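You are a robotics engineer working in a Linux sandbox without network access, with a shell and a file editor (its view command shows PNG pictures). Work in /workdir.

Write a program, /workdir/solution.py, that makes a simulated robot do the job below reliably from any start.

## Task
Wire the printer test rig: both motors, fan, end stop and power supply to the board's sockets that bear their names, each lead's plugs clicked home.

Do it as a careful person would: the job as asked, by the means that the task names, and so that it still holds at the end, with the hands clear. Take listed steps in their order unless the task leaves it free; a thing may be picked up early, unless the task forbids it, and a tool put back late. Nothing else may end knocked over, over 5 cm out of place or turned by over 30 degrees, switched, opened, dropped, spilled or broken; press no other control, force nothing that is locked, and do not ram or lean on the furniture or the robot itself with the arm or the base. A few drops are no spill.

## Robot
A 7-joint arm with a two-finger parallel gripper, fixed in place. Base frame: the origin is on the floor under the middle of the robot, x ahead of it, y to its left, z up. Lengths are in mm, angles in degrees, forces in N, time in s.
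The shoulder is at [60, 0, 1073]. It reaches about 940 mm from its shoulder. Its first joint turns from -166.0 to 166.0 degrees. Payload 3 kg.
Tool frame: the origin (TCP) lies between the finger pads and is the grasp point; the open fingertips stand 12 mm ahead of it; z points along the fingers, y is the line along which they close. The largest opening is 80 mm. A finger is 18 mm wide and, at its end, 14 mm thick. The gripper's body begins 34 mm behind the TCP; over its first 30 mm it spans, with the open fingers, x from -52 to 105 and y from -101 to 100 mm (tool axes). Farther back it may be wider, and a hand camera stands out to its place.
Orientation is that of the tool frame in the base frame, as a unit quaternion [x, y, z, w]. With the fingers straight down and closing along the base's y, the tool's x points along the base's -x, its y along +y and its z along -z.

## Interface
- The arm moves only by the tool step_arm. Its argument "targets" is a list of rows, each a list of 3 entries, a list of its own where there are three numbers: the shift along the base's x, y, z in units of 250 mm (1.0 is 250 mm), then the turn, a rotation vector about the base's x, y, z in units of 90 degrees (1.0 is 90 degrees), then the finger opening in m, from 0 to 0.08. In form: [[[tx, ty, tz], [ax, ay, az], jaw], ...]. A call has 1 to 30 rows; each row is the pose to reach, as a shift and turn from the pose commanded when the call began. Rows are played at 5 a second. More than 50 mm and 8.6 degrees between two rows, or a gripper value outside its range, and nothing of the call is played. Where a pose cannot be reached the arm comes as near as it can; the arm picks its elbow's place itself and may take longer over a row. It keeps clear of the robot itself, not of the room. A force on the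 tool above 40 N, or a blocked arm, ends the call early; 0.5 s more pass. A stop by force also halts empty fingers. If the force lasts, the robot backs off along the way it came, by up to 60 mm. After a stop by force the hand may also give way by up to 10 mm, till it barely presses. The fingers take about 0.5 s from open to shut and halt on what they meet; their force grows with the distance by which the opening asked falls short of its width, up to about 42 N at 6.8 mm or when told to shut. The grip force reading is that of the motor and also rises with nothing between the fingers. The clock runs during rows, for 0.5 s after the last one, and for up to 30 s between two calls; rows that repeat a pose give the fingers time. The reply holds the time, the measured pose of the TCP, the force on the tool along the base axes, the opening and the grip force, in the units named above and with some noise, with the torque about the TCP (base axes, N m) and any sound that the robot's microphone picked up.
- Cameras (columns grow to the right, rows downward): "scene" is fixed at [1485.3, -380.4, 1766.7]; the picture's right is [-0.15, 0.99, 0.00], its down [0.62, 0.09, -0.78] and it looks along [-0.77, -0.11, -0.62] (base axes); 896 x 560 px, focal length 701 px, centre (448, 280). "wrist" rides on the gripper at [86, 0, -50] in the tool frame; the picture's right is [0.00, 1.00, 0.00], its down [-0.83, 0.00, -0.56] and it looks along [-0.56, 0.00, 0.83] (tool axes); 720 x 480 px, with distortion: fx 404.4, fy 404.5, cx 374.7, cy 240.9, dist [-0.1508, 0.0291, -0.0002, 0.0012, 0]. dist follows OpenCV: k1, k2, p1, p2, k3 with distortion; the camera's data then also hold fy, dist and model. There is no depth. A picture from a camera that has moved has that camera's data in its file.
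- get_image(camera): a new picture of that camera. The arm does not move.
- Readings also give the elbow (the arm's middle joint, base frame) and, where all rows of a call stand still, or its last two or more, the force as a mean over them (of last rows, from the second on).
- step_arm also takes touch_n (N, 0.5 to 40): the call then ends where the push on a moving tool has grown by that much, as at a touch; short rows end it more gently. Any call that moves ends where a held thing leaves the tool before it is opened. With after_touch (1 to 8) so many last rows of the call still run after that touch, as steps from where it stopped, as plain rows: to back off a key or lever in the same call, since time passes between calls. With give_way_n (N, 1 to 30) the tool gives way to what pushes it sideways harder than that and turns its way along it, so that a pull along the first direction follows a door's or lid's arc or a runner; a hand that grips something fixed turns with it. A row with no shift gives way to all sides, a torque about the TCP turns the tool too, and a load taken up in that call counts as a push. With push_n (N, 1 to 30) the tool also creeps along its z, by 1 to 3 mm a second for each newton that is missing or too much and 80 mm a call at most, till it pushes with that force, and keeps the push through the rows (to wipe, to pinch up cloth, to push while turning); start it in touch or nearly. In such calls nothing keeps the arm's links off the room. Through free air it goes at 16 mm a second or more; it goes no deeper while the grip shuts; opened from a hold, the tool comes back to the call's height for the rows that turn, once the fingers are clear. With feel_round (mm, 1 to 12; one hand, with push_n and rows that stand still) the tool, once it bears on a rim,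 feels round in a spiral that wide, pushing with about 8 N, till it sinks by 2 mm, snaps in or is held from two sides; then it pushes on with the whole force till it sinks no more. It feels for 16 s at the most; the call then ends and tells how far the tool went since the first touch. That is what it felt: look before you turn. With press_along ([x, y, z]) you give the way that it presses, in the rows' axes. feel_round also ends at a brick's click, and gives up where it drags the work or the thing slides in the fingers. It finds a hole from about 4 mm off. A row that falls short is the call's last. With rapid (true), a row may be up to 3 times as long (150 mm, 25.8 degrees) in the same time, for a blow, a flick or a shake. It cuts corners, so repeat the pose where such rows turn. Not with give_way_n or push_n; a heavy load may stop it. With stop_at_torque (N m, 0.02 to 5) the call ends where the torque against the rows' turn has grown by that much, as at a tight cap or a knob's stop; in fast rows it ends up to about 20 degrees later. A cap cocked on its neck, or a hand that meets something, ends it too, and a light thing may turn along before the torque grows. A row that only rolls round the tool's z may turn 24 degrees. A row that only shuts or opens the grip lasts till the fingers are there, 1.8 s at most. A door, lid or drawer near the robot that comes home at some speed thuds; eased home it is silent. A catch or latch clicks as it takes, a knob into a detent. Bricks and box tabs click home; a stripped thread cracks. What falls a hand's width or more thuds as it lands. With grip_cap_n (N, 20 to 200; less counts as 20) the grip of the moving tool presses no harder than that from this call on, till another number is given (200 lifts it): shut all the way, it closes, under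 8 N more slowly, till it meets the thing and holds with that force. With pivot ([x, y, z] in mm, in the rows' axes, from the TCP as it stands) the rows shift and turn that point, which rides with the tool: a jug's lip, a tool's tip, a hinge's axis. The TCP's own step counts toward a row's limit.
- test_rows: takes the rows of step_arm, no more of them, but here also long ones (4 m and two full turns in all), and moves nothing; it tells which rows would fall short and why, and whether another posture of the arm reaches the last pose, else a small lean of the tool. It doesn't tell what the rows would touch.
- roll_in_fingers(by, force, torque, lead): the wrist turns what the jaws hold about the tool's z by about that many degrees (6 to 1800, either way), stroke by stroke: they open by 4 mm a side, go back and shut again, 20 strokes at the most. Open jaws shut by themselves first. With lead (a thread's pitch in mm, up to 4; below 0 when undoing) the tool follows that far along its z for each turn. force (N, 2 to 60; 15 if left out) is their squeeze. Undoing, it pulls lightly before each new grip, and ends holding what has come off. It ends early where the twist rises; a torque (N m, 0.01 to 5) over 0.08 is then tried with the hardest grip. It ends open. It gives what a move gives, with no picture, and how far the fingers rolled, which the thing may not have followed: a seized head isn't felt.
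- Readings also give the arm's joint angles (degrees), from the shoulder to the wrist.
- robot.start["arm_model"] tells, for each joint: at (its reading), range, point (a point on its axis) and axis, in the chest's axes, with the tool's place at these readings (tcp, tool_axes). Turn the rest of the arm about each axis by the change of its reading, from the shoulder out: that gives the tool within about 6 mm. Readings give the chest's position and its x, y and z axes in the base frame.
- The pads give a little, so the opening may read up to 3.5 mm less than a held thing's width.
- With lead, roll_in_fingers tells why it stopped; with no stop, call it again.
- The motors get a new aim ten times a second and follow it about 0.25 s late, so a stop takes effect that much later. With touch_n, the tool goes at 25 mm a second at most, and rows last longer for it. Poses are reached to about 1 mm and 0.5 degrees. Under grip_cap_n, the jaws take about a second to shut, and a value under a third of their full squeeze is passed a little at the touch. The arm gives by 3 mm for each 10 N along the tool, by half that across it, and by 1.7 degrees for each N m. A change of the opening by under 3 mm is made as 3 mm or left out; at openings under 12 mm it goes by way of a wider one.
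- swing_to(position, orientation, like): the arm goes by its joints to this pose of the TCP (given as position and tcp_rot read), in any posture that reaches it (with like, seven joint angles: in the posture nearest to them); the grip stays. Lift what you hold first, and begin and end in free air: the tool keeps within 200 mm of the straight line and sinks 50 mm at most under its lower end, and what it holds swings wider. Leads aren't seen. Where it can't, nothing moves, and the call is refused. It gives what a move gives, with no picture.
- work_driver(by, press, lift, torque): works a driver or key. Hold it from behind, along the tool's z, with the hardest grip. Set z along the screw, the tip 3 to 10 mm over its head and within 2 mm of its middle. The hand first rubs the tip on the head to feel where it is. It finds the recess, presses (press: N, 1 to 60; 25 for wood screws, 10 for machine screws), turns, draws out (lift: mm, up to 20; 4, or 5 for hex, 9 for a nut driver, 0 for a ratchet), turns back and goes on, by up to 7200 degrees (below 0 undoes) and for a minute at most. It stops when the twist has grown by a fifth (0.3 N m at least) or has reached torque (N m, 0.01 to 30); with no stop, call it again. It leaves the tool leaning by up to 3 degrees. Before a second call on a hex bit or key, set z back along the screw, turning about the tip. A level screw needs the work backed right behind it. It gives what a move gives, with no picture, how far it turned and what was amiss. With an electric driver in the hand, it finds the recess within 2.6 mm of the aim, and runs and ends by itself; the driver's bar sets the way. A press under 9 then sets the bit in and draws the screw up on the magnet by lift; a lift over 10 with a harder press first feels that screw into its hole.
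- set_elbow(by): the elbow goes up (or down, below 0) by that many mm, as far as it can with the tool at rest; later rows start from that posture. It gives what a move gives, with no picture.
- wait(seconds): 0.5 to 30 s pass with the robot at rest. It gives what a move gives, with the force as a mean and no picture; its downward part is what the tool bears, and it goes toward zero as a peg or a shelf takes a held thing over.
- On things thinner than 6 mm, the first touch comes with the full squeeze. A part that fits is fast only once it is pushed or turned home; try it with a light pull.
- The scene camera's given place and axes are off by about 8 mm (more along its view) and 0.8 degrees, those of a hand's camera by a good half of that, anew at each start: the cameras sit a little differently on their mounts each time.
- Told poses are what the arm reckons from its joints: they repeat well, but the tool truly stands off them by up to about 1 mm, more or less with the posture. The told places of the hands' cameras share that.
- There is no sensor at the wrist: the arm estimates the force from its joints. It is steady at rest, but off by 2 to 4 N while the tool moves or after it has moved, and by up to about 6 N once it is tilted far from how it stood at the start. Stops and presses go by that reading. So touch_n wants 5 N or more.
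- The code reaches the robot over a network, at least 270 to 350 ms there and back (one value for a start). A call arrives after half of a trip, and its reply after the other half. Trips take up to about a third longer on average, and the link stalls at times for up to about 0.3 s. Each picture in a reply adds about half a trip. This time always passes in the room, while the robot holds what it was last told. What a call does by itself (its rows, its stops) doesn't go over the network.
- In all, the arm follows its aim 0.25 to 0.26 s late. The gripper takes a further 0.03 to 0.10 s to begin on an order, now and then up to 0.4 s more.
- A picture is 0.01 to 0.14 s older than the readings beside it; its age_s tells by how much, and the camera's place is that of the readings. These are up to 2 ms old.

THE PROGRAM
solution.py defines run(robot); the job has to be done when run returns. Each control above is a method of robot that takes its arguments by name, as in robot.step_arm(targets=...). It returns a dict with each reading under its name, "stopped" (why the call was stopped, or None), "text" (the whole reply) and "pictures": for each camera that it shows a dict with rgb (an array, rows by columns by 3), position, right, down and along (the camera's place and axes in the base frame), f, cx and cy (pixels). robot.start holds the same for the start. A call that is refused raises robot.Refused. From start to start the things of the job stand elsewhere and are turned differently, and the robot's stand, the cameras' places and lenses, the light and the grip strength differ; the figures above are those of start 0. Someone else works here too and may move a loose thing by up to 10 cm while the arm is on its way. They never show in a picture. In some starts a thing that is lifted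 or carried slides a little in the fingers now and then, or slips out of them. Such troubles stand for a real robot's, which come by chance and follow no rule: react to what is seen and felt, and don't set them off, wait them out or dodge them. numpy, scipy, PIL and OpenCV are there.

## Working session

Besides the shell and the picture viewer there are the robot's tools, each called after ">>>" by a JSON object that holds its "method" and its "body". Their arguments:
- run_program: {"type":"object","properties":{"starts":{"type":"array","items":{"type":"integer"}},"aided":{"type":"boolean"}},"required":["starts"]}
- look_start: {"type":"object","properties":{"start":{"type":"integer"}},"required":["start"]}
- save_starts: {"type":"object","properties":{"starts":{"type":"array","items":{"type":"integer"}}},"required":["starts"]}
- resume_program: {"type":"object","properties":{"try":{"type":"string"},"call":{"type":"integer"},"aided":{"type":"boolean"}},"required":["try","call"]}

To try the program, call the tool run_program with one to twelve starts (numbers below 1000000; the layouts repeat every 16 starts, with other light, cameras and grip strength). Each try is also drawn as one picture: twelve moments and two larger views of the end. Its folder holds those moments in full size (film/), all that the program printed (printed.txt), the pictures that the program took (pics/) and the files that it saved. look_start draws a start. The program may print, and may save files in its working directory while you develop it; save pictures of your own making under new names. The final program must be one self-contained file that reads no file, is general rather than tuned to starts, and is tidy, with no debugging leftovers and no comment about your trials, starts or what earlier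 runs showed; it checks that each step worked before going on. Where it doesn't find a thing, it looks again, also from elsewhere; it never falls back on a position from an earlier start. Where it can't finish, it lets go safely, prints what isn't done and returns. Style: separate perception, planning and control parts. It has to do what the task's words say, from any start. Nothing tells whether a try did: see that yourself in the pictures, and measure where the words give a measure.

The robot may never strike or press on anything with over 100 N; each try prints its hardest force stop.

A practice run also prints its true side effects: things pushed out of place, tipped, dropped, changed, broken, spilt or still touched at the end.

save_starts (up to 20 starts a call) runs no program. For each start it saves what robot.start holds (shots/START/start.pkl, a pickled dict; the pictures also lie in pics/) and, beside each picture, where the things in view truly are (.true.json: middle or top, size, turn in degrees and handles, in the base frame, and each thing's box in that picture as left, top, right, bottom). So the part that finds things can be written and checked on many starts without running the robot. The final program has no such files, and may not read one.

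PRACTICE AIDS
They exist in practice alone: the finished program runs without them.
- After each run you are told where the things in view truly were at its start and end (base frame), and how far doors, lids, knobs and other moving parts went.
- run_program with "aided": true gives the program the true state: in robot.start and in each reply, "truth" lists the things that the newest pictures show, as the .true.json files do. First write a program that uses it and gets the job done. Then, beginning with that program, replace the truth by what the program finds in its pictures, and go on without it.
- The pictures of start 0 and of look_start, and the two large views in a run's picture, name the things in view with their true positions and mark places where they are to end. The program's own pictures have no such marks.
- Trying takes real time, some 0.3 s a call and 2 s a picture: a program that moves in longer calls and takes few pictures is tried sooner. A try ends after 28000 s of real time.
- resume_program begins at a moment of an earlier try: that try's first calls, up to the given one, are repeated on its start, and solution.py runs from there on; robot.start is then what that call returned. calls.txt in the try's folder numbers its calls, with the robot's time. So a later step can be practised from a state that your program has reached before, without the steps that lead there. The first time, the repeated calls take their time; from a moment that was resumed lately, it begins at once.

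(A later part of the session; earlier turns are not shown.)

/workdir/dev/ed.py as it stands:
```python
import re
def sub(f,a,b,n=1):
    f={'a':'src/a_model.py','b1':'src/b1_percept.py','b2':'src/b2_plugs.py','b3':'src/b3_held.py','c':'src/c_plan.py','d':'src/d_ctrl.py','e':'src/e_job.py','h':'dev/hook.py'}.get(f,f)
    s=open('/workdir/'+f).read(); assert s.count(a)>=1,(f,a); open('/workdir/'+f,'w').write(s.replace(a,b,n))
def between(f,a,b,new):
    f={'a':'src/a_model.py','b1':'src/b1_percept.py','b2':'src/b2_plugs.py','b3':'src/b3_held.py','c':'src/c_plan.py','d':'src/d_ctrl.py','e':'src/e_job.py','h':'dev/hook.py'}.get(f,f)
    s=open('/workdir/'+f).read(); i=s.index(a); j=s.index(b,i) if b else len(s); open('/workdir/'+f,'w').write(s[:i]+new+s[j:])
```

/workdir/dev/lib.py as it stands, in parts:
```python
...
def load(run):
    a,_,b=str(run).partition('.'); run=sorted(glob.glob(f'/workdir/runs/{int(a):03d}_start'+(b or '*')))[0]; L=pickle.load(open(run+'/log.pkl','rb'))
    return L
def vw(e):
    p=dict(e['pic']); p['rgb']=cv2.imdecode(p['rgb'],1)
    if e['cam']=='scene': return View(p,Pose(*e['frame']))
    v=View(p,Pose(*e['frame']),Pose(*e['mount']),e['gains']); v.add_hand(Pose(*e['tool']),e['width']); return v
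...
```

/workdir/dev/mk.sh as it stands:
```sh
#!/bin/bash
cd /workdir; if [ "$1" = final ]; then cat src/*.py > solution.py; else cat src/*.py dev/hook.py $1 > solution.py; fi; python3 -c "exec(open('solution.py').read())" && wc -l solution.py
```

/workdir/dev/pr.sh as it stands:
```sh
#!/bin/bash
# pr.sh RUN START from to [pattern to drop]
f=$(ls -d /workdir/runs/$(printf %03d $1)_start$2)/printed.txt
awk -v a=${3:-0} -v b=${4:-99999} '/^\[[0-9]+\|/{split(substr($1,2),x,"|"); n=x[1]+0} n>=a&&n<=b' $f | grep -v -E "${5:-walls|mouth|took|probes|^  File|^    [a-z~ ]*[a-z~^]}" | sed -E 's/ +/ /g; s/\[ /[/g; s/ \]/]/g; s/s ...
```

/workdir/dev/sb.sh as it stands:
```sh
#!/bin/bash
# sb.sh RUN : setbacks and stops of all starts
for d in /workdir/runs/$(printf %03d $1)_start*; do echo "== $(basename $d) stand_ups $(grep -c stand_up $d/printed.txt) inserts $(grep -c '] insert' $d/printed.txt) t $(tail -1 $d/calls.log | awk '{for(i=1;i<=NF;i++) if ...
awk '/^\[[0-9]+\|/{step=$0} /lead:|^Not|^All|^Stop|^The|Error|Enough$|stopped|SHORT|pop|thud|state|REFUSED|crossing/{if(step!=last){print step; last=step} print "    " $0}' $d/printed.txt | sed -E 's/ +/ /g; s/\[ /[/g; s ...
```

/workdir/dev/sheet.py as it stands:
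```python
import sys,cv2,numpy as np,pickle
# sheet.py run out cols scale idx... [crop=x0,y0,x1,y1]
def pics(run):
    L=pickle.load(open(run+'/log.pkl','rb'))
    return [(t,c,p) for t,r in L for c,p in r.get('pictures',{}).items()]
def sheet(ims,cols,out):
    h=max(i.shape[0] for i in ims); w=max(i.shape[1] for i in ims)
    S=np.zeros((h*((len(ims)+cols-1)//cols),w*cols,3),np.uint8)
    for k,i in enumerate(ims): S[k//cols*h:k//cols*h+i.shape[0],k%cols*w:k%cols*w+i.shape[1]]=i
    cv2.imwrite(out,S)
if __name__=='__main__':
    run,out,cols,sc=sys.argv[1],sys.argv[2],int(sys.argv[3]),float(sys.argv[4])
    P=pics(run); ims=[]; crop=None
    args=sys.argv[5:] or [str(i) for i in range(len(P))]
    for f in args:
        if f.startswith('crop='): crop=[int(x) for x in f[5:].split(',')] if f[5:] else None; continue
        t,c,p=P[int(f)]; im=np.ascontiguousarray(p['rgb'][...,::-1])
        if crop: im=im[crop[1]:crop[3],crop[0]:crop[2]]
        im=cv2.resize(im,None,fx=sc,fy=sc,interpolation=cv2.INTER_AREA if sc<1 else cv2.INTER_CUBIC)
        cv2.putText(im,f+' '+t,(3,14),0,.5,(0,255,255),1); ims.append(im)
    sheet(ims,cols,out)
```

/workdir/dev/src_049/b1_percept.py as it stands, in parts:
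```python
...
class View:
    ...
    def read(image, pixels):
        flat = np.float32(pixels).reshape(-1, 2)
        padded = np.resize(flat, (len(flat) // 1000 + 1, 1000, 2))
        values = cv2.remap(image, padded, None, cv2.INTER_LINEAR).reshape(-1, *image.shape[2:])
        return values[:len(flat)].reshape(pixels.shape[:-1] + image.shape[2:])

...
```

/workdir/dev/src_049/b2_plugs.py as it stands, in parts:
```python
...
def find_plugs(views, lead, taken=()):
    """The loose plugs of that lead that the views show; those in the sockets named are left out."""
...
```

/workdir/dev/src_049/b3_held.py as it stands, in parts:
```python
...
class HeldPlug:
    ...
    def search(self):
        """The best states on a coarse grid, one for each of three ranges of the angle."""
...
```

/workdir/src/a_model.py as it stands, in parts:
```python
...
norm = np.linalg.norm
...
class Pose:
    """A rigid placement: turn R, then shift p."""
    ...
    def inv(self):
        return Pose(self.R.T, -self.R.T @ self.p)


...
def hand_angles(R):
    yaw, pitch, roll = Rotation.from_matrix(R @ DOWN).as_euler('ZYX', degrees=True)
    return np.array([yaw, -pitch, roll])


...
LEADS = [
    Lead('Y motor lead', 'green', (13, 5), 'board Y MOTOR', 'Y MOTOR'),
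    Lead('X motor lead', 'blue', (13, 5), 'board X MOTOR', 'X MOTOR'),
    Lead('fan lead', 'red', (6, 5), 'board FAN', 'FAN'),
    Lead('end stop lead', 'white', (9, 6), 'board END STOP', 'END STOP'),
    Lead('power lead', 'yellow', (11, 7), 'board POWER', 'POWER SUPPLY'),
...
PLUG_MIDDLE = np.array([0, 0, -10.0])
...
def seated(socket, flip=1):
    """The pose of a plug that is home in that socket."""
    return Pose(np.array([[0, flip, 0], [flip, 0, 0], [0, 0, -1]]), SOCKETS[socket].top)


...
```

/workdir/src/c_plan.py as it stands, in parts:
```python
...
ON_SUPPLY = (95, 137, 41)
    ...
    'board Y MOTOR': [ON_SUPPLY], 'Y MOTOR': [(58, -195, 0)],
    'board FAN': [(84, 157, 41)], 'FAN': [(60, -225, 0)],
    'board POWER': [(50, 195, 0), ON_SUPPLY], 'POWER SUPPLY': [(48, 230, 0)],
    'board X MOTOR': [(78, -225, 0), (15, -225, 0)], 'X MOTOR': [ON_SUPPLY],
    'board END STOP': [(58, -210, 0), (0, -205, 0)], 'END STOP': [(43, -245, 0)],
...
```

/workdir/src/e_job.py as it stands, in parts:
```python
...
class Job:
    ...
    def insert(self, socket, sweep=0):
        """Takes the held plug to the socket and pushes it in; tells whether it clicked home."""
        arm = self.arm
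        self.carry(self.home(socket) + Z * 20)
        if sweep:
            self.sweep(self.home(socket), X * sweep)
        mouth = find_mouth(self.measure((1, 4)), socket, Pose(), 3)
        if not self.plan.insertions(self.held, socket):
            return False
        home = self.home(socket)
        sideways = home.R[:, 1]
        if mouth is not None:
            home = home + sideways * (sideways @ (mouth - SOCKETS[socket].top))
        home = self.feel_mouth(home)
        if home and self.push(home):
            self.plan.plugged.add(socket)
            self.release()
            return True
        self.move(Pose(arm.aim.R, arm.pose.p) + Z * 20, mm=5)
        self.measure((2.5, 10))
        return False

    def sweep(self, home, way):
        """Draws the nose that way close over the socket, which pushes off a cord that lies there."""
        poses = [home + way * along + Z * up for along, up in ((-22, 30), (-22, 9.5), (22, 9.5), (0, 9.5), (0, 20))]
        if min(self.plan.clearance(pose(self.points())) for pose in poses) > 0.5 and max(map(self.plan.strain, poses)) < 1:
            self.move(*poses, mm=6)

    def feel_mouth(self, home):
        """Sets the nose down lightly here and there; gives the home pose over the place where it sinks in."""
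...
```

```bash
cd /workdir/dev; grep -h -A4 '] insert' ../runs/04[789]_start*/printed.txt | grep -c 'mouth None'; grep -h '] insert' ../runs/04[789]_start*/printed.txt | wc -l; python3 - <<'E'
import glob,re,collections
C=collections.Counter()
for d in sorted(glob.glob('/workdir/runs/04[789]_start*')):
    for s in re.split(r'(?m)^(?=\[\d+\|)',open(d+'/printed.txt').read()):
        h=s.split('\n')[0]
        if '] insert' in h and 'mouth None' in s: C[h.split(' ',3)[3],'True' in s]+=1
print(C)
E
python3 - <<'E'
from ed import *
sub('c',"'board FAN': [(84, 157, 41)],","'board FAN': [(75, 145, 41)],")
sub('c',"'X MOTOR': [ON_SUPPLY],","'X MOTOR': [(80, 146, 41)],")
sub('c',"'board POWER': [(50, 195, 0), ON_SUPPLY],","'board POWER': [(55, 215, 0), ON_SUPPLY],")
sub('e','''        if sweep:
            self.sweep(self.home(socket), X * sweep)
        mouth =''','''        mouth =''')
sub('e','''        home = self.feel_mouth(home)
''','''        if sweep:
            self.sweep(home, X * sweep)
        home = self.feel_mouth(home)
''')
sub('e',"((-22, 30), (-22, 9.5), (22, 9.5), (0, 9.5), (0, 20))","((-22, 30), (-22, 9.5), (22, 9.5), (0, 9.5))")
E
cd ..; dev/mk.sh
```

```text
12
342
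Counter({('X MOTOR', True): 3, ('board END STOP', True): 2, ('board FAN', True): 2, ('X MOTOR', False): 1, ('Y MOTOR', True): 1, ('FAN', False): 1, ('FAN', True): 1, ('Y MOTOR', False): 1})
2030 solution.py
```

>>> {"method": "run_program", "body": {"starts": [112,82,83,85,86,88,89,91], "aided": true}}

```text
start 112: the program ran to its end; ended at 994 s after 518 calls; force stops 1, the hardest at 40 N; side effects: none; picture: runs/051_start112/film.png
truly, at the start (base frame, mm): green motor lead middle [735.0, -179.0, 884.0]; green plug middle [744.0, -102.0, 885.0], turned -169.0 degrees; green plug middle [697.0, -113.0, 885.0], turned -169.0 degrees; red fan lead middle [728.0, -249.0, 883.0]; red plug middle [679.0, -190.0, 886.0], turned -121.0 degrees; red plug middle [655.0, -231.0, 885.0], turned -124.0 degrees; yellow power lead middle [422.0, -678.0, 883.0]; yellow plug middle [401.0, -604.0, 885.0], turned -146.0 degrees; yellow plug middle [361.0, -631.0, 885.0], turned -146.0 degrees; white switch lead middle [317.0, -638.0, 883.0]; white plug middle [259.0, -582.0, 885.0], turned -106.0 degrees; white plug middle [246.0, -628.0, 885.0], turned -106.0 degrees; blue motor lead middle [208.0, -751.0, 883.0]; blue plug middle [192.0, -676.0, 885.0], turned -150.0 degrees; blue plug middle [151.0, -700.0, 885.0], turned -150.0 degrees
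truly, at the end (base frame, mm): green motor lead middle [544.0, -413.0, 955.0]; green plug middle [524.0, -343.0, 915.0], turned -135.0 degrees; green plug middle [533.0, -452.0, 950.0], turned 45.0 degrees; red fan lead middle [509.0, -431.0, 954.0]; red plug middle [471.0, -484.0, 914.0], turned -135.0 degrees; red plug middle [501.0, -366.0, 915.0], turned -136.0 degrees; yellow power lead middle [560.0, -294.0, 969.0]; yellow plug middle [548.0, -320.0, 915.0], turned -135.0 degrees; yellow plug middle [608.0, -285.0, 940.0], turned 45.0 degrees; white switch lead middle [464.0, -454.0, 961.0]; white plug middle [477.0, -389.0, 915.0], turned -135.0 degrees; white plug middle [410.0, -457.0, 914.0], turned -135.0 degrees; blue motor lead middle [522.0, -413.0, 958.0]; blue plug middle [588.0, -396.0, 950.0], turned -135.0 degrees; blue plug middle [453.0, -414.0, 915.0], turned 45.0 degrees; frame corner screw middle [560.0, -600.0, 902.0], turned to 0.0 degrees (shut 0.0, open 1440.0)
truly, parts that move: frame corner screw turns from 0 (shut) to 1440 (open) degrees: 0 at the start, 0 to 0 on the way, 0 at the end
                                                                                                                                                                                                                                                                                                                                                                                                                                                                                                                                                                                                                                                                                                                                                                                                                                                                                                                                                                                                                                                                                                                                                                                                                                                                                                        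                                                                                                                                                                                                                                                                                                                                                                                                                                                                                                                                                                                                                                                                                                                                                                                                                                                                                                                                                                                                                                                                                                                                                                                                                                                                                          .

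start 82: the program ran to its end; ended at 1129 s after 584 calls; force stops 1, the hardest at 40 N; side effects: none; picture: runs/051_start82/film.png
truly, at the start (base frame, mm): green motor lead middle [703.0, 289.0, 883.0]; green plug middle [645.0, 339.0, 885.0], turned -113.0 degrees; green plug middle [626.0, 295.0, 885.0], turned -113.0 degrees; red fan lead middle [780.0, 237.0, 883.0]; red plug middle [714.0, 276.0, 886.0], turned -103.0 degrees; red plug middle [704.0, 228.0, 885.0], turned -102.0 degrees; yellow power lead middle [755.0, -280.0, 884.0]; yellow plug middle [686.0, -241.0, 885.0], turned -104.0 degrees; yellow plug middle [680.0, -293.0, 886.0], turned -101.0 degrees; white switch lead middle [718.0, -339.0, 883.0]; white plug middle [641.0, -335.0, 885.0], turned -76.0 degrees; white plug middle [653.0, -381.0, 885.0], turned -76.0 degrees; blue motor lead middle [729.0, -425.0, 883.0]; blue plug middle [652.0, -421.0, 885.0], turned -75.0 degrees; blue plug middle [665.0, -467.0, 885.0], turned -75.0 degrees
truly, at the end (base frame, mm): green motor lead middle [682.0, -13.0, 943.0]; green plug middle [697.0, -43.0, 950.0], turned -90.0 degrees; green plug middle [613.0, 27.0, 915.0], turned -91.0 degrees; red fan lead middle [662.0, -48.0, 956.0]; red plug middle [675.0, -109.0, 914.0], turned -89.0 degrees; red plug middle [612.0, -5.0, 915.0], turned -90.0 degrees; yellow power lead middle [606.0, 84.0, 972.0]; yellow plug middle [613.0, 61.0, 915.0], turned -90.0 degrees; yellow plug middle [631.0, 128.0, 940.0], turned 90.0 degrees; white switch lead middle [648.0, -88.0, 956.0]; white plug middle [612.0, -38.0, 915.0], turned -90.0 degrees; white plug middle [611.0, -133.0, 914.0], turned -90.0 degrees; blue motor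 lead middle [665.0, -23.0, 959.0]; blue plug middle [697.0, 37.0, 950.0], turned -90.0 degrees; blue plug middle [613.0, -71.0, 915.0], turned 90.0 degrees; frame corner screw middle [820.0, -128.0, 902.0], turned to 0.0 degrees (shut 0.0, open 1440.0)
truly, parts that move: frame corner screw turns from 0 (shut) to 1440 (open) degrees: 0 at the start, 0 to 0 on the way, 0 at the end
                                                                                                                                                                                                                                                                                                                                                                                                                                                                                                                                                                                                                                                                                                                                                                                                                                                                                                                                                                                                                                                                                                                                                                                                                                                                                                                                                                                                                                                                                                                                                                                                                                                                                                                                                                                                                                                                                                                                                                                                                                                                                           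                                                                                                                                                                                                                                                                                                                                                                                                                                                                                                       .

start 83: the program ran to its end; ended at 1047 s after 555 calls; force stops 0; side effects: none; picture: runs/051_start83/film.png
truly, at the start (base frame, mm): green motor lead middle [831.0, 220.0, 883.0]; green plug middle [758.0, 245.0, 885.0], turned -91.0 degrees; green plug middle [757.0, 197.0, 885.0], turned -91.0 degrees; red fan lead middle [720.0, 156.0, 883.0]; red plug middle [646.0, 174.0, 885.0], turned -85.0 degrees; red plug middle [650.0, 126.0, 885.0], turned -85.0 degrees; yellow power lead middle [747.0, -349.0, 883.0]; yellow plug middle [676.0, -318.0, 885.0], turned -97.0 degrees; yellow plug middle [673.0, -366.0, 885.0], turned -96.0 degrees; white switch lead middle [805.0, -394.0, 884.0]; white plug middle [728.0, -386.0, 886.0], turned -78.0 degrees; white plug middle [739.0, -434.0, 885.0], turned -76.0 degrees; blue motor lead middle [689.0, -555.0, 883.0]; blue plug middle [616.0, -533.0, 885.0], turned -89.0 degrees; blue plug middle [617.0, -581.0, 885.0], turned -89.0 degrees
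truly, at the end (base frame, mm): green motor lead middle [709.0, -139.0, 949.0]; green plug middle [746.0, -143.0, 950.0], turned -90.0 degrees; green plug middle [663.0, -73.0, 915.0], turned -91.0 degrees; red fan lead middle [716.0, -142.0, 957.0]; red plug middle [727.0, -209.0, 914.0], turned -89.0 degrees; red plug middle [663.0, -105.0, 915.0], turned -91.0 degrees; yellow power lead middle [664.0, -11.0, 979.0]; yellow plug middle [663.0, -39.0, 915.0], turned -90.0 degrees; yellow plug middle [684.0, 28.0, 940.0], turned 90.0 degrees; white switch lead middle [678.0, -194.0, 979.0]; white plug middle [664.0, -138.0, 915.0], turned -90.0 degrees; white plug middle [662.0, -233.0, 914.0], turned 90.0 degrees; blue motor lead middle [715.0, -126.0, 961.0]; blue plug middle [746.0, -64.0, 950.0], turned -90.0 degrees; blue plug middle [664.0, -172.0, 915.0], turned 91.0 degrees; frame corner screw middle [870.0, -228.0, 902.0], turned to 0.0 degrees (shut 0.0, open 1440.0)
truly, parts that move: frame corner screw turns from 0 (shut) to 1440 (open) degrees: 0 at the start, 0 to 0 on the way, 0 at the end
                                                                                                                                                                                                                                                                                                                                                                                                                                                                                                                                                                                                                                                                                                                                                                                                                                                                                                                                                                                                                                                                                                                                                                                                                                                                                                                     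                                                                                                                                                                                                                                                                                                                                                                                                                                                                                                                                                                                                                                                                                                                                                                                                                                                                                                                                                                                                                                                                                                                                                                                                                                                                             .

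start 85: the program ran to its end; ended at 1107 s after 598 calls; force stops 0; side effects: none; picture: runs/051_start85/film.png
truly, at the start (base frame, mm): green motor lead middle [585.0, 229.0, 883.0]; green plug middle [513.0, 255.0, 885.0], turned -92.0 degrees; green plug middle [511.0, 207.0, 885.0], turned -92.0 degrees; red fan lead middle [559.0, 139.0, 883.0]; red plug middle [489.0, 170.0, 885.0], turned -95.0 degrees; red plug middle [484.0, 122.0, 885.0], turned -95.0 degrees; yellow power lead middle [543.0, -319.0, 883.0]; yellow plug middle [468.0, -337.0, 885.0], turned -58.0 degrees; yellow plug middle [494.0, -378.0, 885.0], turned -58.0 degrees; white switch lead middle [655.0, -448.0, 883.0]; white plug middle [604.0, -391.0, 885.0], turned -120.0 degrees; white plug middle [580.0, -432.0, 885.0], turned -120.0 degrees; blue motor lead middle [698.0, -512.0, 883.0]; blue plug middle [621.0, -525.0, 885.0], turned -64.0 degrees; blue plug middle [642.0, -560.0, 885.0], turned -68.0 degrees; wire brush middle [740.0, 140.0, 900.0], turned -87.0 degrees
truly, at the end (base frame, mm): green motor lead middle [588.0, -123.0, 954.0]; green plug middle [597.0, -143.0, 950.0], turned -90.0 degrees; green plug middle [513.0, -73.0, 915.0], turned -90.0 degrees; red fan lead middle [567.0, -144.0, 948.0]; red plug middle [577.0, -209.0, 914.0], turned -90.0 degrees; red plug middle [513.0, -105.0, 915.0], turned -90.0 degrees; yellow power lead middle [517.0, -17.0, 976.0]; yellow plug middle [514.0, -39.0, 915.0], turned -90.0 degrees; yellow plug middle [534.0, 28.0, 940.0], turned 90.0 degrees; white switch lead middle [535.0, -192.0, 978.0]; white plug middle [514.0, -138.0, 915.0], turned -90.0 degrees; white plug middle [513.0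, -233.0, 914.0], turned 90.0 degrees; blue motor lead middle [573.0, -106.0, 951.0]; blue plug middle [513.0, -172.0, 915.0], turned -90.0 degrees; blue plug middle [596.0, -63.0, 950.0], turned -90.0 degrees; frame corner screw middle [720.0, -228.0, 902.0], turned to 0.0 degrees (shut 0.0, open 1440.0)
truly, parts that move: frame corner screw turns from 0 (shut) to 1440 (open) degrees: 0 at the start, 0 to 0 on the way, 0 at the end
                                                                                                                                                                                                                                                                                                                                                                                                                                                                                                                                                                                                                                                                                                                                                                                                                                                                                                                                                                                                                                                                                                                                                                                                                                                                                                                                                                                                                                                                                                                                                                                                                                                                                                                                                                                                                                                                                                                                                                                                                                      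                                                                                                                                                                                                                                                                                                                                                                                                                                                                                                                                                            .

start 86: the program ran to its end; ended at 929 s after 503 calls; force stops 0; side effects: none; picture: runs/051_start86/film.png
truly, at the start (base frame, mm): green motor lead middle [641.0, 248.0, 883.0]; green plug middle [568.0, 272.0, 885.0], turned -90.0 degrees; green plug middle [568.0, 224.0, 885.0], turned -90.0 degrees; red fan lead middle [795.0, 140.0, 882.0]; red plug middle [727.0, 163.0, 885.0], turned -86.0 degrees; red plug middle [731.0, 115.0, 885.0], turned -86.0 degrees; yellow power lead middle [789.0, -379.0, 883.0]; yellow plug middle [733.0, -326.0, 885.0], turned -115.0 degrees; yellow plug middle [712.0, -370.0, 885.0], turned -115.0 degrees; white switch lead middle [679.0, -442.0, 883.0]; white plug middle [604.0, -427.0, 885.0], turned -83.0 degrees; white plug middle [609.0, -475.0, 885.0], turned -83.0 degrees; blue motor lead middle [753.0, -484.0, 883.0]; blue plug middle [676.0, -488.0, 885.0], turned -68.0 degrees; blue plug middle [694.0, -533.0, 885.0], turned -69.0 degrees
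truly, at the end (base frame, mm): green motor lead middle [682.0, -113.0, 942.0]; green plug middle [697.0, -143.0, 950.0], turned -90.0 degrees; green plug middle [613.0, -72.0, 915.0], turned -91.0 degrees; red fan lead middle [655.0, -149.0, 946.0]; red plug middle [676.0, -208.0, 914.0], turned -90.0 degrees; red plug middle [613.0, -104.0, 915.0], turned -91.0 degrees; yellow power lead middle [620.0, -21.0, 978.0]; yellow plug middle [612.0, -39.0, 915.0], turned -90.0 degrees; yellow plug middle [632.0, 28.0, 940.0], turned 89.0 degrees; white switch lead middle [644.0, -195.0, 968.0]; white plug middle [613.0, -138.0, 915.0], turned -90.0 degrees; white plug middle [611.0, -233.0, 914.0], turned -90.0 degrees; blue motor lead middle [669.0, -131.0, 964.0]; blue plug middle [696.0, -63.0, 950.0], turned -90.0 degrees; blue plug middle [613.0, -172.0, 915.0], turned 90.0 degrees; frame corner screw middle [820.0, -228.0, 902.0], turned to 0.0 degrees (shut 0.0, open 1440.0)
truly, parts that move: frame corner screw turns from 0 (shut) to 1440 (open) degrees: 0 at the start, 0 to 0 on the way, 0 at the end
                                                                                                                                                                                                                                                                                                                                                                                                                                                                                                                                                                                                                                                                                                                                                                                                                                                                                                                                                                                                                                                                                                                                                                                                                                                                                                                    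                                                                                                                                                                                                                                                                                                                                                                                                                                                                                                                                                                                                                                                                                                                                                                                                                                                                                                                                                                                                                                                                                                                                                                                                                                                                              .

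start 88: the program ran to its end; ended at 1024 s after 556 calls; force stops 0; side effects: none; picture: runs/051_start88/film.png
truly, at the start (base frame, mm): green motor lead middle [737.0, 262.0, 883.0]; green plug middle [664.0, 238.0, 885.0], turned -54.0 degrees; green plug middle [692.0, 199.0, 885.0], turned -54.0 degrees; red fan lead middle [653.0, 131.0, 883.0]; red plug middle [587.0, 169.0, 885.0], turned -102.0 degrees; red plug middle [577.0, 123.0, 885.0], turned -102.0 degrees; yellow power lead middle [637.0, -337.0, 883.0]; yellow plug middle [562.0, -318.0, 885.0], turned -87.0 degrees; yellow plug middle [565.0, -366.0, 885.0], turned -87.0 degrees; white switch lead middle [591.0, -422.0, 883.0]; white plug middle [515.0, -415.0, 885.0], turned -77.0 degrees; white plug middle [526.0, -462.0, 885.0], turned -77.0 degrees; blue motor lead middle [639.0, -550.0, 883.0]; blue plug middle [571.0, -515.0, 885.0], turned -99.0 degrees; blue plug middle [563.0, -563.0, 885.0], turned -99.0 degrees
truly, at the end (base frame, mm): green motor lead middle [633.0, -113.0, 942.0]; green plug middle [647.0, -143.0, 950.0], turned -90.0 degrees; green plug middle [564.0, -72.0, 915.0], turned -90.0 degrees; red fan lead middle [617.0, -142.0, 950.0]; red plug middle [626.0, -209.0, 914.0], turned -90.0 degrees; red plug middle [563.0, -105.0, 915.0], turned -91.0 degrees; yellow power lead middle [589.0, -20.0, 975.0]; yellow plug middle [563.0, -39.0, 915.0], turned -90.0 degrees; yellow plug middle [582.0, 28.0, 940.0], turned 90.0 degrees; white switch lead middle [573.0, -180.0, 984.0]; white plug middle [563.0, -138.0, 915.0], turned -90.0 degrees; white plug middle [562.0, -233.0, 914.0], turned -90.0 degrees; blue motor lead middle [612.0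, -119.0, 953.0]; blue plug middle [646.0, -63.0, 950.0], turned -90.0 degrees; blue plug middle [563.0, -172.0, 915.0], turned 90.0 degrees; frame corner screw middle [770.0, -228.0, 902.0], turned to 0.0 degrees (shut 0.0, open 1440.0)
truly, parts that move: frame corner screw turns from 0 (shut) to 1440 (open) degrees: 0 at the start, 0 to 0 on the way, 0 at the end
                                                                                                                                                                                                                                                                                                                                                                                                                                                                                                                                                                                                                                                                                                                                                                                                                                                                                                                                                                                                                                                                                                                                                                                                                                                                                                                                                                                                                                                                                                                                                                                                                                                                                                                                                                                                                                                                                                                                                                                                                                                                                                           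                                                                                                                                                                                                                                                                                                                                                                                                                                                                                       .

start 89: the program ran to its end; ended at 995 s after 531 calls; force stops 0; side effects: none; picture: runs/051_start89/film.png
truly, at the start (base frame, mm): green motor lead middle [709.0, 219.0, 883.0]; green plug middle [633.0, 229.0, 885.0], turned -80.0 degrees; green plug middle [642.0, 182.0, 885.0], turned -80.0 degrees; red fan lead middle [626.0, 108.0, 883.0]; red plug middle [570.0, 160.0, 885.0], turned -115.0 degrees; red plug middle [550.0, 116.0, 885.0], turned -115.0 degrees; yellow power lead middle [603.0, -334.0, 883.0]; yellow plug middle [526.0, -332.0, 885.0], turned -74.0 degrees; yellow plug middle [539.0, -378.0, 885.0], turned -74.0 degrees; white switch lead middle [696.0, -405.0, 883.0]; white plug middle [620.0, -392.0, 885.0], turned -82.0 degrees; white plug middle [627.0, -440.0, 885.0], turned -82.0 degrees; blue motor lead middle [725.0, -535.0, 883.0]; blue plug middle [659.0, -497.0, 885.0], turned -102.0 degrees; blue plug middle [649.0, -544.0, 885.0], turned -102.0 degrees
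truly, at the end (base frame, mm): green motor lead middle [638.0, -121.0, 955.0]; green plug middle [647.0, -143.0, 950.0], turned -90.0 degrees; green plug middle [563.0, -73.0, 915.0], turned -91.0 degrees; red fan lead middle [617.0, -143.0, 955.0]; red plug middle [627.0, -209.0, 914.0], turned -89.0 degrees; red plug middle [563.0, -104.0, 915.0], turned -91.0 degrees; yellow power lead middle [587.0, -22.0, 982.0]; yellow plug middle [564.0, -39.0, 915.0], turned -90.0 degrees; yellow plug middle [583.0, 28.0, 940.0], turned 89.0 degrees; white switch lead middle [573.0, -186.0, 984.0]; white plug middle [563.0, -138.0, 915.0], turned -90.0 degrees; white plug middle [562.0, -231.0, 915.0], turned -90.0 degrees; blue motor lead middle [613.0, -123.0, 959.0]; blue plug middle [646.0, -63.0, 950.0], turned -90.0 degrees; blue plug middle [563.0, -172.0, 915.0], turned 90.0 degrees; frame corner screw middle [770.0, -228.0, 902.0], turned to 0.0 degrees (shut 0.0, open 1440.0)
truly, parts that move: frame corner screw turns from 0 (shut) to 1440 (open) degrees: 0 at the start, 0 to 0 on the way, 0 at the end
                                                                                                                                                                                                                                                                                                                                                                                                                                                                                                                                                                                                                                                                                                                                                                                                                                                                                                                                                                                                                                                                                                                                                                                                                                                                                                                    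                                                                                                                                                                                                                                                                                                                                                                                                                                                                                                                                                                                                                                                                                                                                                                                                                                                                                                                                                                                                                                                                                                                                                                                                                                                                              .

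start 91: the program ran to its end; ended at 956 s after 528 calls; force stops 0; side effects: none; picture: runs/051_start91/film.png
truly, at the start (base frame, mm): green motor lead middle [764.0, 354.0, 883.0]; green plug middle [704.0, 402.0, 885.0], turned -111.0 degrees; green plug middle [687.0, 358.0, 885.0], turned -111.0 degrees; red fan lead middle [697.0, 300.0, 883.0]; red plug middle [622.0, 314.0, 885.0], turned -82.0 degrees; red plug middle [629.0, 266.0, 885.0], turned -82.0 degrees; yellow power lead middle [681.0, -181.0, 883.0]; yellow plug middle [607.0, -160.0, 885.0], turned -88.0 degrees; yellow plug middle [609.0, -208.0, 885.0], turned -88.0 degrees; white switch lead middle [693.0, -256.0, 883.0]; white plug middle [617.0, -267.0, 885.0], turned -63.0 degrees; white plug middle [639.0, -310.0, 885.0], turned -63.0 degrees; blue motor lead middle [759.0, -401.0, 883.0]; blue plug middle [694.0, -361.0, 885.0], turned -104.0 degrees; blue plug middle [683.0, -407.0, 885.0], turned -104.0 degrees
truly, at the end (base frame, mm): green motor lead middle [685.0, 34.0, 952.0]; green plug middle [696.0, 7.0, 950.0], turned -90.0 degrees; green plug middle [613.0, 77.0, 915.0], turned -89.0 degrees; red fan lead middle [666.0, 7.0, 954.0]; red plug middle [677.0, -59.0, 914.0], turned -89.0 degrees; red plug middle [613.0, 45.0, 915.0], turned -90.0 degrees; yellow power lead middle [606.0, 135.0, 975.0]; yellow plug middle [612.0, 111.0, 915.0], turned -89.0 degrees; yellow plug middle [631.0, 178.0, 940.0], turned 91.0 degrees; white switch lead middle [650.0, -43.0, 965.0]; white plug middle [612.0, 12.0, 915.0], turned -90.0 degrees; white plug middle [614.0, -83.0, 914.0], turned -90.0 degrees; blue motor lead middle [662.0, 27.0, 958.0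]; blue plug middle [696.0, 86.0, 950.0], turned -91.0 degrees; blue plug middle [613.0, -22.0, 915.0], turned 91.0 degrees; frame corner screw middle [820.0, -78.0, 902.0], turned to 0.0 degrees (shut 0.0, open 1440.0)
truly, parts that move: frame corner screw turns from 0 (shut) to 1440 (open) degrees: 0 at the start, 0 to 0 on the way, 0 at the end
                                                                                                                                                                                                                                                                                                                                                                                                                                                                                                                                                                                                                                                                                                                                                                                                                                                                                                                                                                                                                                                                                                                                                                                                                                                                                                                                                                                                                                                                                                                                                                                                                                                                                                                                                                                                                                                                                                                                                                                                                                                                                                                             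                                                                                                                                                                                                                                                                                                                                                                                                                                                                     .
```

```bash
cd /workdir; dev/sb.sh 51 24 | grep -v -E 'crossing|All ten|check yellow'; cd dev; python3 t53.py '051' 'POWER SUPPLY' yellow;  python3 t53.py '051' 'FAN' red; grep -h "passed its limit" ../runs/05[01]_start*/calls.log | cut -c1-420
```

```text
== 051_start112 stand_ups 11 inserts 10 t 993.4
[10|16] pick green board Y MOTOR
[71|136] stand_up green Y MOTOR
 [75] [83.3 -13.8 71.7] F [-1.1 -0.4 3.6] w 15.2 33.4 STOP4 the force on the tool cha
[85|162] insert green Y MOTOR
 [104] [79.5 -38.9 75.5] F [-3.3 -1.4 -0.3] w 15.2 33.4 STOP8 the force on the tool pas
[176|336] stand_up blue board X MOTOR
 [180] [63.9 -74.8 32.2] F [-0.8 -1.3 0.5] w 10.2 32.7 STOP4 the force on the tool cha
== 051_start82 stand_ups 12 inserts 11 t 1128.5
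[10|15] pick green board Y MOTOR
[246|470] pick red FAN
 [257] [39. 133. 61.2] F [-2.6 -0. 1.9] w 27.7 0.2 STOP1 the force on the tool pas
 [261] [39.6 135.2 66.9] F [0.1 0.6 -0.5] w 14.8 29.0 STOP7 the force on the tool cha
 fan lead: the plug has slid in the fingers
[269|509] pick red FAN
 fan lead: the fingers did not close squarely on the plug
 state Y MOTOR hidden
== 051_start83 stand_ups 10 inserts 11 t 1046.3
[59|112] pick green Y MOTOR
 Y motor lead: no plug can be gripped where it lies
[67|124] unplug green board Y MOTOR
 [72] [-4.6 34. 67.4] F [-0.4 0.7 -0.5] w 15.2 28.2 pop
== 051_start85 stand_ups 12 inserts 11 t 1106.5
[167|310] pick blue board X MOTOR
 X motor lead: no plug can be gripped where it lies
[175|327] unplug blue X MOTOR
 [180] [79.9 41.9 102.8] F [0.8 1. -0.2] w 15.4 28.0 pop
[201|380] pick blue X MOTOR
 X motor lead: the plug has slid in the fingers
[383|703] put_down yellow 
 [384] [-39.7 -229.1 148.9] F [0.8 1.9 1.] w 0.0 21.8 STOP4 the held thing left the t
 power lead: STOP4 the held thing left the t
== 051_start86 stand_ups 10 inserts 10 t 928.7
 state Y MOTOR hidden
== 051_start88 stand_ups 13 inserts 10 t 1023.7
[387|706] stand_up white END STOP
 [390] [-0.9 -120.8 43.4] F [-0.3 -1.5 -0.6] w 10.1 26.9 STOP4 the force on the tool cha
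[392|718] stand_up white END STOP
 end stop lead: the plug can not be stood up as it is held
[413|764] stand_up white END STOP
 end stop lead: the plug can not be stood up as it is held
== 051_start89 stand_ups 11 inserts 10 t 994.2
[199|375] pick red board FAN
 fan lead: the plug has moved
== 051_start91 stand_ups 14 inserts 10 t 955.3
051.112 P PUT h-2,-16 P s164 h18,13 I pick(52,200,10 d123 p27 r7) s164 I
051.82 P PUT h-4,10 P s164 h20,-12 I pick(43,205,9 d128 p20 r7) s164 I
051.83 P PUT h-9,-20 P s164 h21,-11 I pick(41,204,9 d126 p24 r2) s164 I
051.85 P PUT P PUT h0,-19 P s164 h28,5 I pick(28,193,10 d145 p25 r2) s164 I
051.86 P PUT h-25,-22 P s164 h44,-12 I pick(15,203,9 d138 p19 r1) s164 I
051.88 P PUT h2,-16 P s164 h31,8 I pick(28,191,11 d143 p27 r6) s164 I
051.89 P PUT h7,1 P s164 s164 h30,3 I pick(17,194,10 d146 p23 r2) s164 I
051.91 P PUT h5,-11 P s164 h20,-8 I pick(44,205,9 d129 p21 r5) s164 I
051.112 P s164 h11,31 I P s-94 I
051.82 P s164 h29,-15 I pick(37,140,48 d103 p-4 r31) pick(32,148,51 d106 p-5 r51) pick(47,152,49 d96 p-4 r26) s-94 I
051.83 P s164 h-1,35 I P s-94 I
051.85 P s164 h8,30 I pick(68,120,47 d111 p4 r15) s-94 I
051.86 P s164 h24,0 I P s-94 I
051.88 P s164 h7,29 I pick(67,113,47 d110 p4 r17) s-94 I
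051.89 P P s164 h12,31 I P s-94 I
051.91 P s164 h-4,34 I pick(75,101,48 d107 p9 r9) s-94 s-94 I
24 stand_up green board Y MOTOR 38.6 30  [ 51.8 290.4  77.7] [-31.8   1.1   1.9] F [ 1.  -0.9 -0.6] 16.1 27.0 [ 20.  46.  17.  69. -13.  65.  68.] | stops so far: 1, the hardest at 40 N stopped in row 3: the force on the tool passed its limit at 40 N (the readings are from after the stop); the commanded pose is now the measured one
104 insert green Y MOTOR 206.1 10  [ 79.5 -38.9  75.5] [-0.2 34.9  0.1] F [-3.3 -1.4 -0.3] 15.2 33.4 [-53.  19.   5. 126. -28.   0.  25.] | heard: snap stops so far: 1, the hardest at 40 N stopped in row 8: the force on the tool passed its limit at 40 N (the readings are from after the stop); the commanded pose is now the measured one
257 pick red FAN 490.2 2  [ 39.  133.   61.2] [-57.8 -10.   -8.1] F [-2.6 -0.   1.9] 27.7 0.2 [-31.  33.  48. 103. -19.  66.  81.] | stops so far: 1, the hardest at 40 N stopped in row 1: the force on the tool passed its limit at 40 N (the readings are from after the stop); the commanded pose is now the measured one
```

```bash
cd /workdir; dev/pr.sh 51 82 246 290 | cut -c1-125; grep -E "^25[4-8] " runs/051_start82/calls.log | cut -c1-130; dev/pr.sh 51 88 350 445 | cut -c1-125;  dev/pr.sh 51 83 35 67| cut -c1-125; dev/pr.sh 51 85 135 175| cut -c1-125; dev/pr.sh 51 112 71 105 | cut -c1-170
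```

```text
[246|470] pick red FAN
 #53 plug [36.6 139.5 48.1] dir 103 dip -4 roll 31 sc 0.92 err [0. -1. -1.6] 4
 grasp [-57.4 -10. -8.] [39.9 135.7 60.1] open 38 w 16.0 cost 13.6 others 114
 [257] [39. 133. 61.2] F [-2.6 -0. 1.9] w 27.7 0.2 STOP1 the force on the tool pas
 #55 held [4.6 15.8] 91 sc 0.30 w 15 exp [4.6 15.8] 91 true [12.2 14.9] [75, 87]
 [261] [39.6 135.2 66.9] F [0.1 0.6 -0.5] w 14.8 29.0 STOP7 the force on the tool cha
fan lead: the plug has slid in the fingers
[269|509] pick red FAN
 #58 plug [31.7 147.5 50.8] dir 106 dip -5 roll 51 sc 0.89 err [-0.8 -1. -0.9] 4
 grasp [-83.9 -0. 8.] [30.4 144.4 65.7] open 34 w 11.0 cost 19.5 others 132
fan lead: the fingers did not close squarely on the plug
[284|538] pick red FAN
 #62 plug [46.9 152.2 48.7] dir 96 dip -4 roll 26 sc 0.92 err [-0.5 -1.4 -1.] 5
 grasp [-74.1 -0. -8.] [48.7 149.6 59.5] open 35 w 16.0 cost 8.9 others 150
 #64 held [3.3 12.3] 90 sc 0.61 w 15 exp [1.5 12.3] 94 true [3.7 11.7] [90, 90]
255 pick red FAN 486.7 2  [ 43.7 135.4  78.8] [-57.4  -9.9  -7.8] F [ 0.5  2.9 -1.7] 38.2 0.1 [-31.  33.  49. 101. -18.  68.  81.]
256 pick red FAN 489.0 7 8 [ 40.2 135.   60.2] [-57.4  -9.9  -7.8] F [-0.1  1.8 -0.7] 38.2 0.1 [-31.  34.  48. 103. -19.  66.  81.
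257 pick red FAN 490.2 2  [ 39.  133.   61.2] [-57.8 -10.   -8.1] F [-2.6 -0.   1.9] 27.7 0.2 [-31.  33.  48. 103. -19.  66.  81.]
258 pick red FAN 491.7 3  [ 41.9 134.4  62.8] [-57.7  -9.6  -7.8] F [11.6  5.1 -0.9] 15.8 28.7 [-31.  34.  48. 102. -19.  66.  81.
[359|656] insert white board END STOP
 #74 held [-3.9 9.7] 9 sc 0.54 w 15 exp [-4. 9.9] 10 true [-4.8 11.] [10, 10]
 push 6.7/6 5.4/9 4.8/12 4.4/13 0.8/8 0.8/11 True grip 37.0
[374|681] pick white END STOP
 #77 plug [55. -196.5 13.2] dir -66 dip 34 roll 84 sc 0.88 err [0.4 0.3 0.9] 69
 grasp [114.2 -30. 0.] [52.7 -191.4 20.3] open 25 w 11.0 cost 5.3 others 28
 #79 held [-8.3 9.5] 44 sc 0.52 w 10 exp [0.9 9.7] 25 true [-8. 10.6] [95, 23]
[387|706] stand_up white END STOP
 wall ([-1.0, -118.0, 24.0], 34, 3.2, 7)
 [390] [-0.9 -120.8 43.4] F [-0.3 -1.5 -0.6] w 10.1 26.9 STOP4 the force on the tool cha
 #80 held [-6.6 9.5] 57 sc 0.53 w 10 exp [-8.3 9.5] 44 true [-8.5 11.1] [34, 34]
[392|718] stand_up white END STOP
 wall None
 wall None
end stop lead: the plug can not be stood up as it is held
[393|721] put_down white 
[400|735] pick white END STOP
 #83 plug [51.6 -188.6 12.1] dir -73 dip 29 roll 82 sc 0.89 err [0.9 0.2 -0.2] 73
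 grasp [106.7 -30. 0.] [49.9 -183.1 19.] open 26 w 11.0 cost 5.4 others 35
 #85 held [-7. 8.3] 49 sc 0.62 w 10 exp [1.2 9.8] 30 true [-7.2 8.5] [-43, -16]
[413|764] stand_up white END STOP
 wall None
 wall None
end stop lead: the plug can not be stood up as it is held
[414|767] put_down white 
[420|775] pick white END STOP
 #88 plug [50.5 -190. 12.] dir -74 dip 28 roll 82 sc 0.89 err [0.8 -0.2 0.7] 74
 grasp [106.2 -0. 0.] [49.7 -187.5 19.7] open 26 w 11.0 cost 5.9 others 42
 #90 held [2.8 8.6] 61 sc 0.75 w 10 exp [2.8 8.4] 61 true [1.7 8.7] [1, -1]
[433|802] stand_up white END STOP
 wall ([-1.0, -118.0, 24.0], 34, 6.0, 11)
 swing 0/6/9/27 0/9/13/27 3/7/14/20 6/6/12/20 10/5/9/20 10/5/7/19 10/5/7/19 11/5/8/18
 #91 held [-3.1 10.6] 26 sc 0.55@26 0.30@61 w 10 exp [-1.5 9.2] 19 true [-3.8 11.] [25, 25]
[43|84] insert green board Y MOTOR
 #13 held [-4.3 8.5] 17 sc 0.58 w 15 exp [-4.5 8.7] 18 true [-4.7 9.] [18, 18]
 push 6.1/6 5.6/9 4.2/11 4.2/13 3.6/13 0.7/10 0.7/10 True grip 25.7
[59|112] pick green Y MOTOR
 #16 plug [152.3 139.8 15.8] dir -175 dip -46 roll 9 sc 0.84 err [-1.3 -1.7 1.2] 173
 grasp None
Y motor lead: no plug can be gripped where it lies
[67|124] unplug green board Y MOTOR
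 [72] [-4.6 34. 67.4] F [-0.4 0.7 -0.5] w 15.2 28.2 pop
 #17 held [-2. 8.2] 31 sc 0.77 w 15 exp [-1.4 8.4] 25 true [-2.5 8.4] [32, 18]
 #18 hanging [-27.9 -2.2 0.]
[142|259] stand_up blue X MOTOR
 wall ([0.0, 76.0, 25.0], 27, 6.0, 4)
 swing 3/2/8/27 4/2/8/28
 #32 held [-5.8 10.1] 12 sc 0.64@12 0.57@15 w 15 exp [-6.3 10.3] 15 true [-6.7 10.8] [29, 13]
 #33 hanging [43.3 -19.8 0.]
[151|284] insert blue X MOTOR
 #34 held [-5.6 10.8] 25 sc 0.77 w 15 exp [-5.8 10.1] 12 true [-6.4 11.1] [19, 5]
 push 6.1/6 5.9/11 5.1/13 3.9/12 3.2/12 -0.4/9 -0.4/12 True grip 28.0
[167|310] pick blue board X MOTOR
 #37 plug [72.8 179.8 10.3] dir 157 dip 33 roll 12 sc 0.89 err [1.6 -0.7 -1.2] 110
 grasp None
X motor lead: no plug can be gripped where it lies
[175|327] unplug blue X MOTOR
 [180] [79.9 41.9 102.8] F [0.8 1. -0.2] w 15.4 28.0 pop
 #38 held [-0.7 8.3] 17 sc 0.78 w 15 exp [-1.1 8.9] 13 true [-2.7 8.9] [15, 11]
 #39 hanging [11.3 12.9 0.]
[71|136] stand_up green Y MOTOR
 wall ([83.0, -28.0, 60.0], 42, 5.3, 18)
 [75] [83.3 -13.8 71.7] F [-1.1 -0.4 3.6] w 15.2 33.4 STOP4 the force on the tool cha
 swing 1/5/8/33 1/7/11/33 1/10/15/34 4/10/16/21 9/6/11/19 12/6/9/19 16/3/6/19 18/3/4/18
 #19 held [-3.7 10.3] 31 sc 0.59@31 0.61@31 w 15 exp [-2.9 8.] 19 true [-4.1 9.6] [21, 29]
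[85|162] insert green Y MOTOR
 #20 held [-3. 9.6] 27 sc 0.64 w 15 exp [-3.7 10.3] 31 true [-4.3 9.] [28, 32]
 [104] [79.5 -38.9 75.5] F [-3.3 -1.4 -0.3] w 15.2 33.4 STOP8 the force on the tool pas
 push 6.3/7 6.0/10 5.5/13 5.1/13 4.5/13 3.9/14 4.2/14 3.2/18 2.4/17 3.1/17 0.9/14 -0.5/-0 -0.5/4 True grip 32.9
```

```bash
cd /workdir/dev; cat > t54.py <<'E'
from lib import *
import glob,collections
AIM={ # run -> aims
 'board FAN':lambda r:(95,137) if r<=48 else (72,144) if r==49 else (84,157) if r==50 else (75,145),
 'board Y MOTOR':lambda r:(92,137) if r==49 else (95,137),
 'X MOTOR':lambda r:(95,137) if r<=50 else (80,146),
 'board POWER':lambda r:(50,195) if r<=50 else (55,215),
 'board X MOTOR':lambda r:(78,-225),'board END STOP':lambda r:(58,-210)}
rows=collections.defaultdict(list)
for d in sorted(glob.glob('/workdir/runs/04[03789]_start*')+glob.glob('/workdir/runs/05*_start*')):
    r=int(d.split('/')[-1][:3]); L=pickle.load(open(d+'/log.pkl','rb')); pend=None; seen=set(); txt=open(d+'/printed.txt').read()
    for i,e in enumerate(L):
        F=Pose(*e['frame']); T=Pose(*e['tool']); st=str(e['step'])
        if st=='None' and T.p[2]>280 and i+1<len(L) and str(L[i+1]['step']).startswith('insert'):
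            w=L[i+1]['step'].split(' ',2); m=re.search(rf'#{i} hanging \[(.*?)\]',txt)
            pend=None
            if m and w[1] not in seen and w[2] in AIM: pend=[w[1],w[2],np.array(m.group(1).split(),float)[:2],hand_angles(T.R)[0]]
            seen.add(w[1])
        elif pend and st.startswith('pick') and e['truth']:
            o=[F.inv(np.array(t['centre'])) for t in e['truth'] if t['name']==pend[0]+' plug']; o=[x for x in o if norm(x-seated(pend[1])(PLUG_MIDDLE))>8]
            if o:
                if abs(pend[3])<30 and norm(pend[2])>0: rows[pend[1]+(' new' if r>=50 and pend[0]=='yellow' else '')].append(np.r_[pend[2],o[0][:2]-AIM[pend[1]](r),o[0][2]])
                pend=None
pickle.dump(dict(rows),open('/tmp/rows2.pkl','wb'))
for k,v in rows.items():
    v=np.array(v); A=np.c_[v[:,:2],np.ones(len(v))]
    for name,s in (('all',np.ones(len(v),bool)),('top',v[:,4]>40)):
        if s.sum()<5: continue
        c=np.linalg.lstsq(A[s],v[s,2:4],rcond=None)[0]
        print(k,name,s.sum(),'dev',v[s,:2].mean(0).round(),v[s,:2].std(0).round(),'off',v[s,2:4].mean(0).round(),v[s,2:4].std(0).round(),'fit x',c[:,0].round(2),'y',c[:,1].round(2),'res',(A[s]@c-v[s,2:4]).std(0).round())
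E
python3 t54.py
```

```text
board Y MOTOR all 60 dev [16. -8.] [ 9. 11.] off [-5.  7.] [19. 23.] fit x [-1.36  0.04 17.39] y [ 0.69 -0.56 -8.33] res [15. 21.]
board Y MOTOR top 43 dev [16. -7.] [ 8. 10.] off [-2. -4.] [11.  9.] fit x [-0.84 -0.32  8.62] y [-0.   -0.21 -5.08] res [9. 9.]
board FAN all 55 dev [11. 22.] [10. 17.] off [-14. -28.] [14. 18.] fit x [ -0.61   0.36 -15.28] y [  1.42   0.69 -57.92] res [ 8. 15.]
board FAN top 50 dev [10. 24.] [10. 15.] off [-12. -26.] [12. 11.] fit x [-0.91  0.06 -4.06] y [  0.64   0.02 -32.52] res [7. 9.]
board POWER all 48 dev [ -8. -30.] [6. 6.] off [-19.  -5.] [5. 2.] fit x [-0.05  0.77  3.64] y [-0.1  -0.09 -8.38] res [3. 2.]
board X MOTOR all 48 dev [14. -4.] [ 5. 11.] off [-23.  27.] [ 6. 10.] fit x [ -0.62  -0.   -14.28] y [ 0.9   0.41 15.83] res [5. 9.]
board END STOP all 59 dev [ -2. -12.] [13. 11.] off [-5. 20.] [13. 16.] fit x [ -0.52  -0.47 -11.88] y [ 0.02  1.19 33.9 ] res [8. 9.]
X MOTOR all 12 dev [20. -3.] [7. 6.] off [ 12. -18.] [ 9. 16.] fit x [-1.13 -0.39 34.52] y [  2.17   0.14 -61.71] res [7. 6.]
X MOTOR top 11 dev [18. -1.] [2. 3.] off [ 14. -22.] [7. 3.] fit x [-0.03 -0.51 14.46] y [-0.79  0.47 -7.52] res [7. 1.]
board POWER new all 12 dev [24.  0.] [ 9. 10.] off [-19. -11.] [18. 10.] fit x [-1.67  0.3  21.49] y [-0.79 -0.22  8.38] res [7. 7.]
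```

```bash
cd /workdir/dev; cat > t55.py <<'E'
from lib import *
import glob
from multiprocessing import Pool
cv2.setNumThreads(1)
SC={}
_f=fit_plug
def fit_plug(*a):
    r=_f(*a); SC[id(r.pose)]=r.score; return r
def job(d):
    L=pickle.load(open(d+'/log.pkl','rb')); out=[]; n=0; done=set()
    for i,e in enumerate(L):
        st=str(e['step'])
        if not st.startswith('pick') or i<2 or not all(str(x['step'])==st and x['width']>70 for x in L[i-2:i+1]): continue
        T=Pose(*L[i-1]['tool']); key=('L' if T.p[1]>270 else 'R' if -345<T.p[1]<-315 else 'RR' if T.p[1]<-440 else None)
        if not key or key in done or abs(L[i]['tool'][1][1]-L[i-2]['tool'][1][1])<120 or abs(L[i]['tool'][1][1]-L[i-1]['tool'][1][1])>90: continue
        done.add(key); views=[vw(x) for x in L[i-2:i+1]]; F=Pose(*e['frame'])
        for lead in LEADS:
            if (key=='L')==(lead.colour in('green','red')): continue
            n+=1
            tr=[F.inv(np.array(t['centre'])) for x in L[i-2:i+1] for t in x['truth'] or [] if t['name']==lead.colour+' plug']
            for p in find_plugs(views,lead,e['plugged']):
                m=p(PLUG_MIDDLE)
                if all(norm(m-t)>15 for t in tr): out.append((d[-11:],i,key,lead.colour,m.round().tolist(),round(SC[id(p)],2)))
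    return n,out
if __name__=='__main__':
    R=Pool(2).map(job,sorted(glob.glob('/workdir/runs/04[789]_start*')+glob.glob('/workdir/runs/05*_start*')))
    print(sum(r[0] for r in R))
    for r in R:
        for o in r[1]: print(*o)
E
OMP_NUM_THREADS=1 timeout 560 python3 t55.py
```

```text
multiprocessing.pool.RemoteTraceback: 
"""
Traceback (most recent call last):
  File "/workdir/dev/t55.py", line 23, in job
    if all(norm(m-t)>15 for t in tr): out.append((d[-11:],i,key,lead.colour,m.round().tolist(),round(SC[id(p)],2)))
                                                                                                     ~~^^^^^^^
KeyError: 140695830072976
"""

The above exception was the direct cause of the following exception:

Traceback (most recent call last):
  File "/workdir/dev/t55.py", line 26, in <module>
    R=Pool(2).map(job,sorted(glob.glob('/workdir/runs/04[789]_start*')+glob.glob('/workdir/runs/05*_start*')))
KeyError: 140695830072976
```

```bash
cd /workdir/dev; sed -i 's/^SC={}$/SC={}; import lib/; s/^def job(d):/lib.fit_plug=fit_plug\ndef job(d):/' t55.py; OMP_NUM_THREADS=1 timeout 560 python3 t55.py
```

```text
212
047_start38 69 R red [133.0, -153.0, 66.0] 0.75
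```

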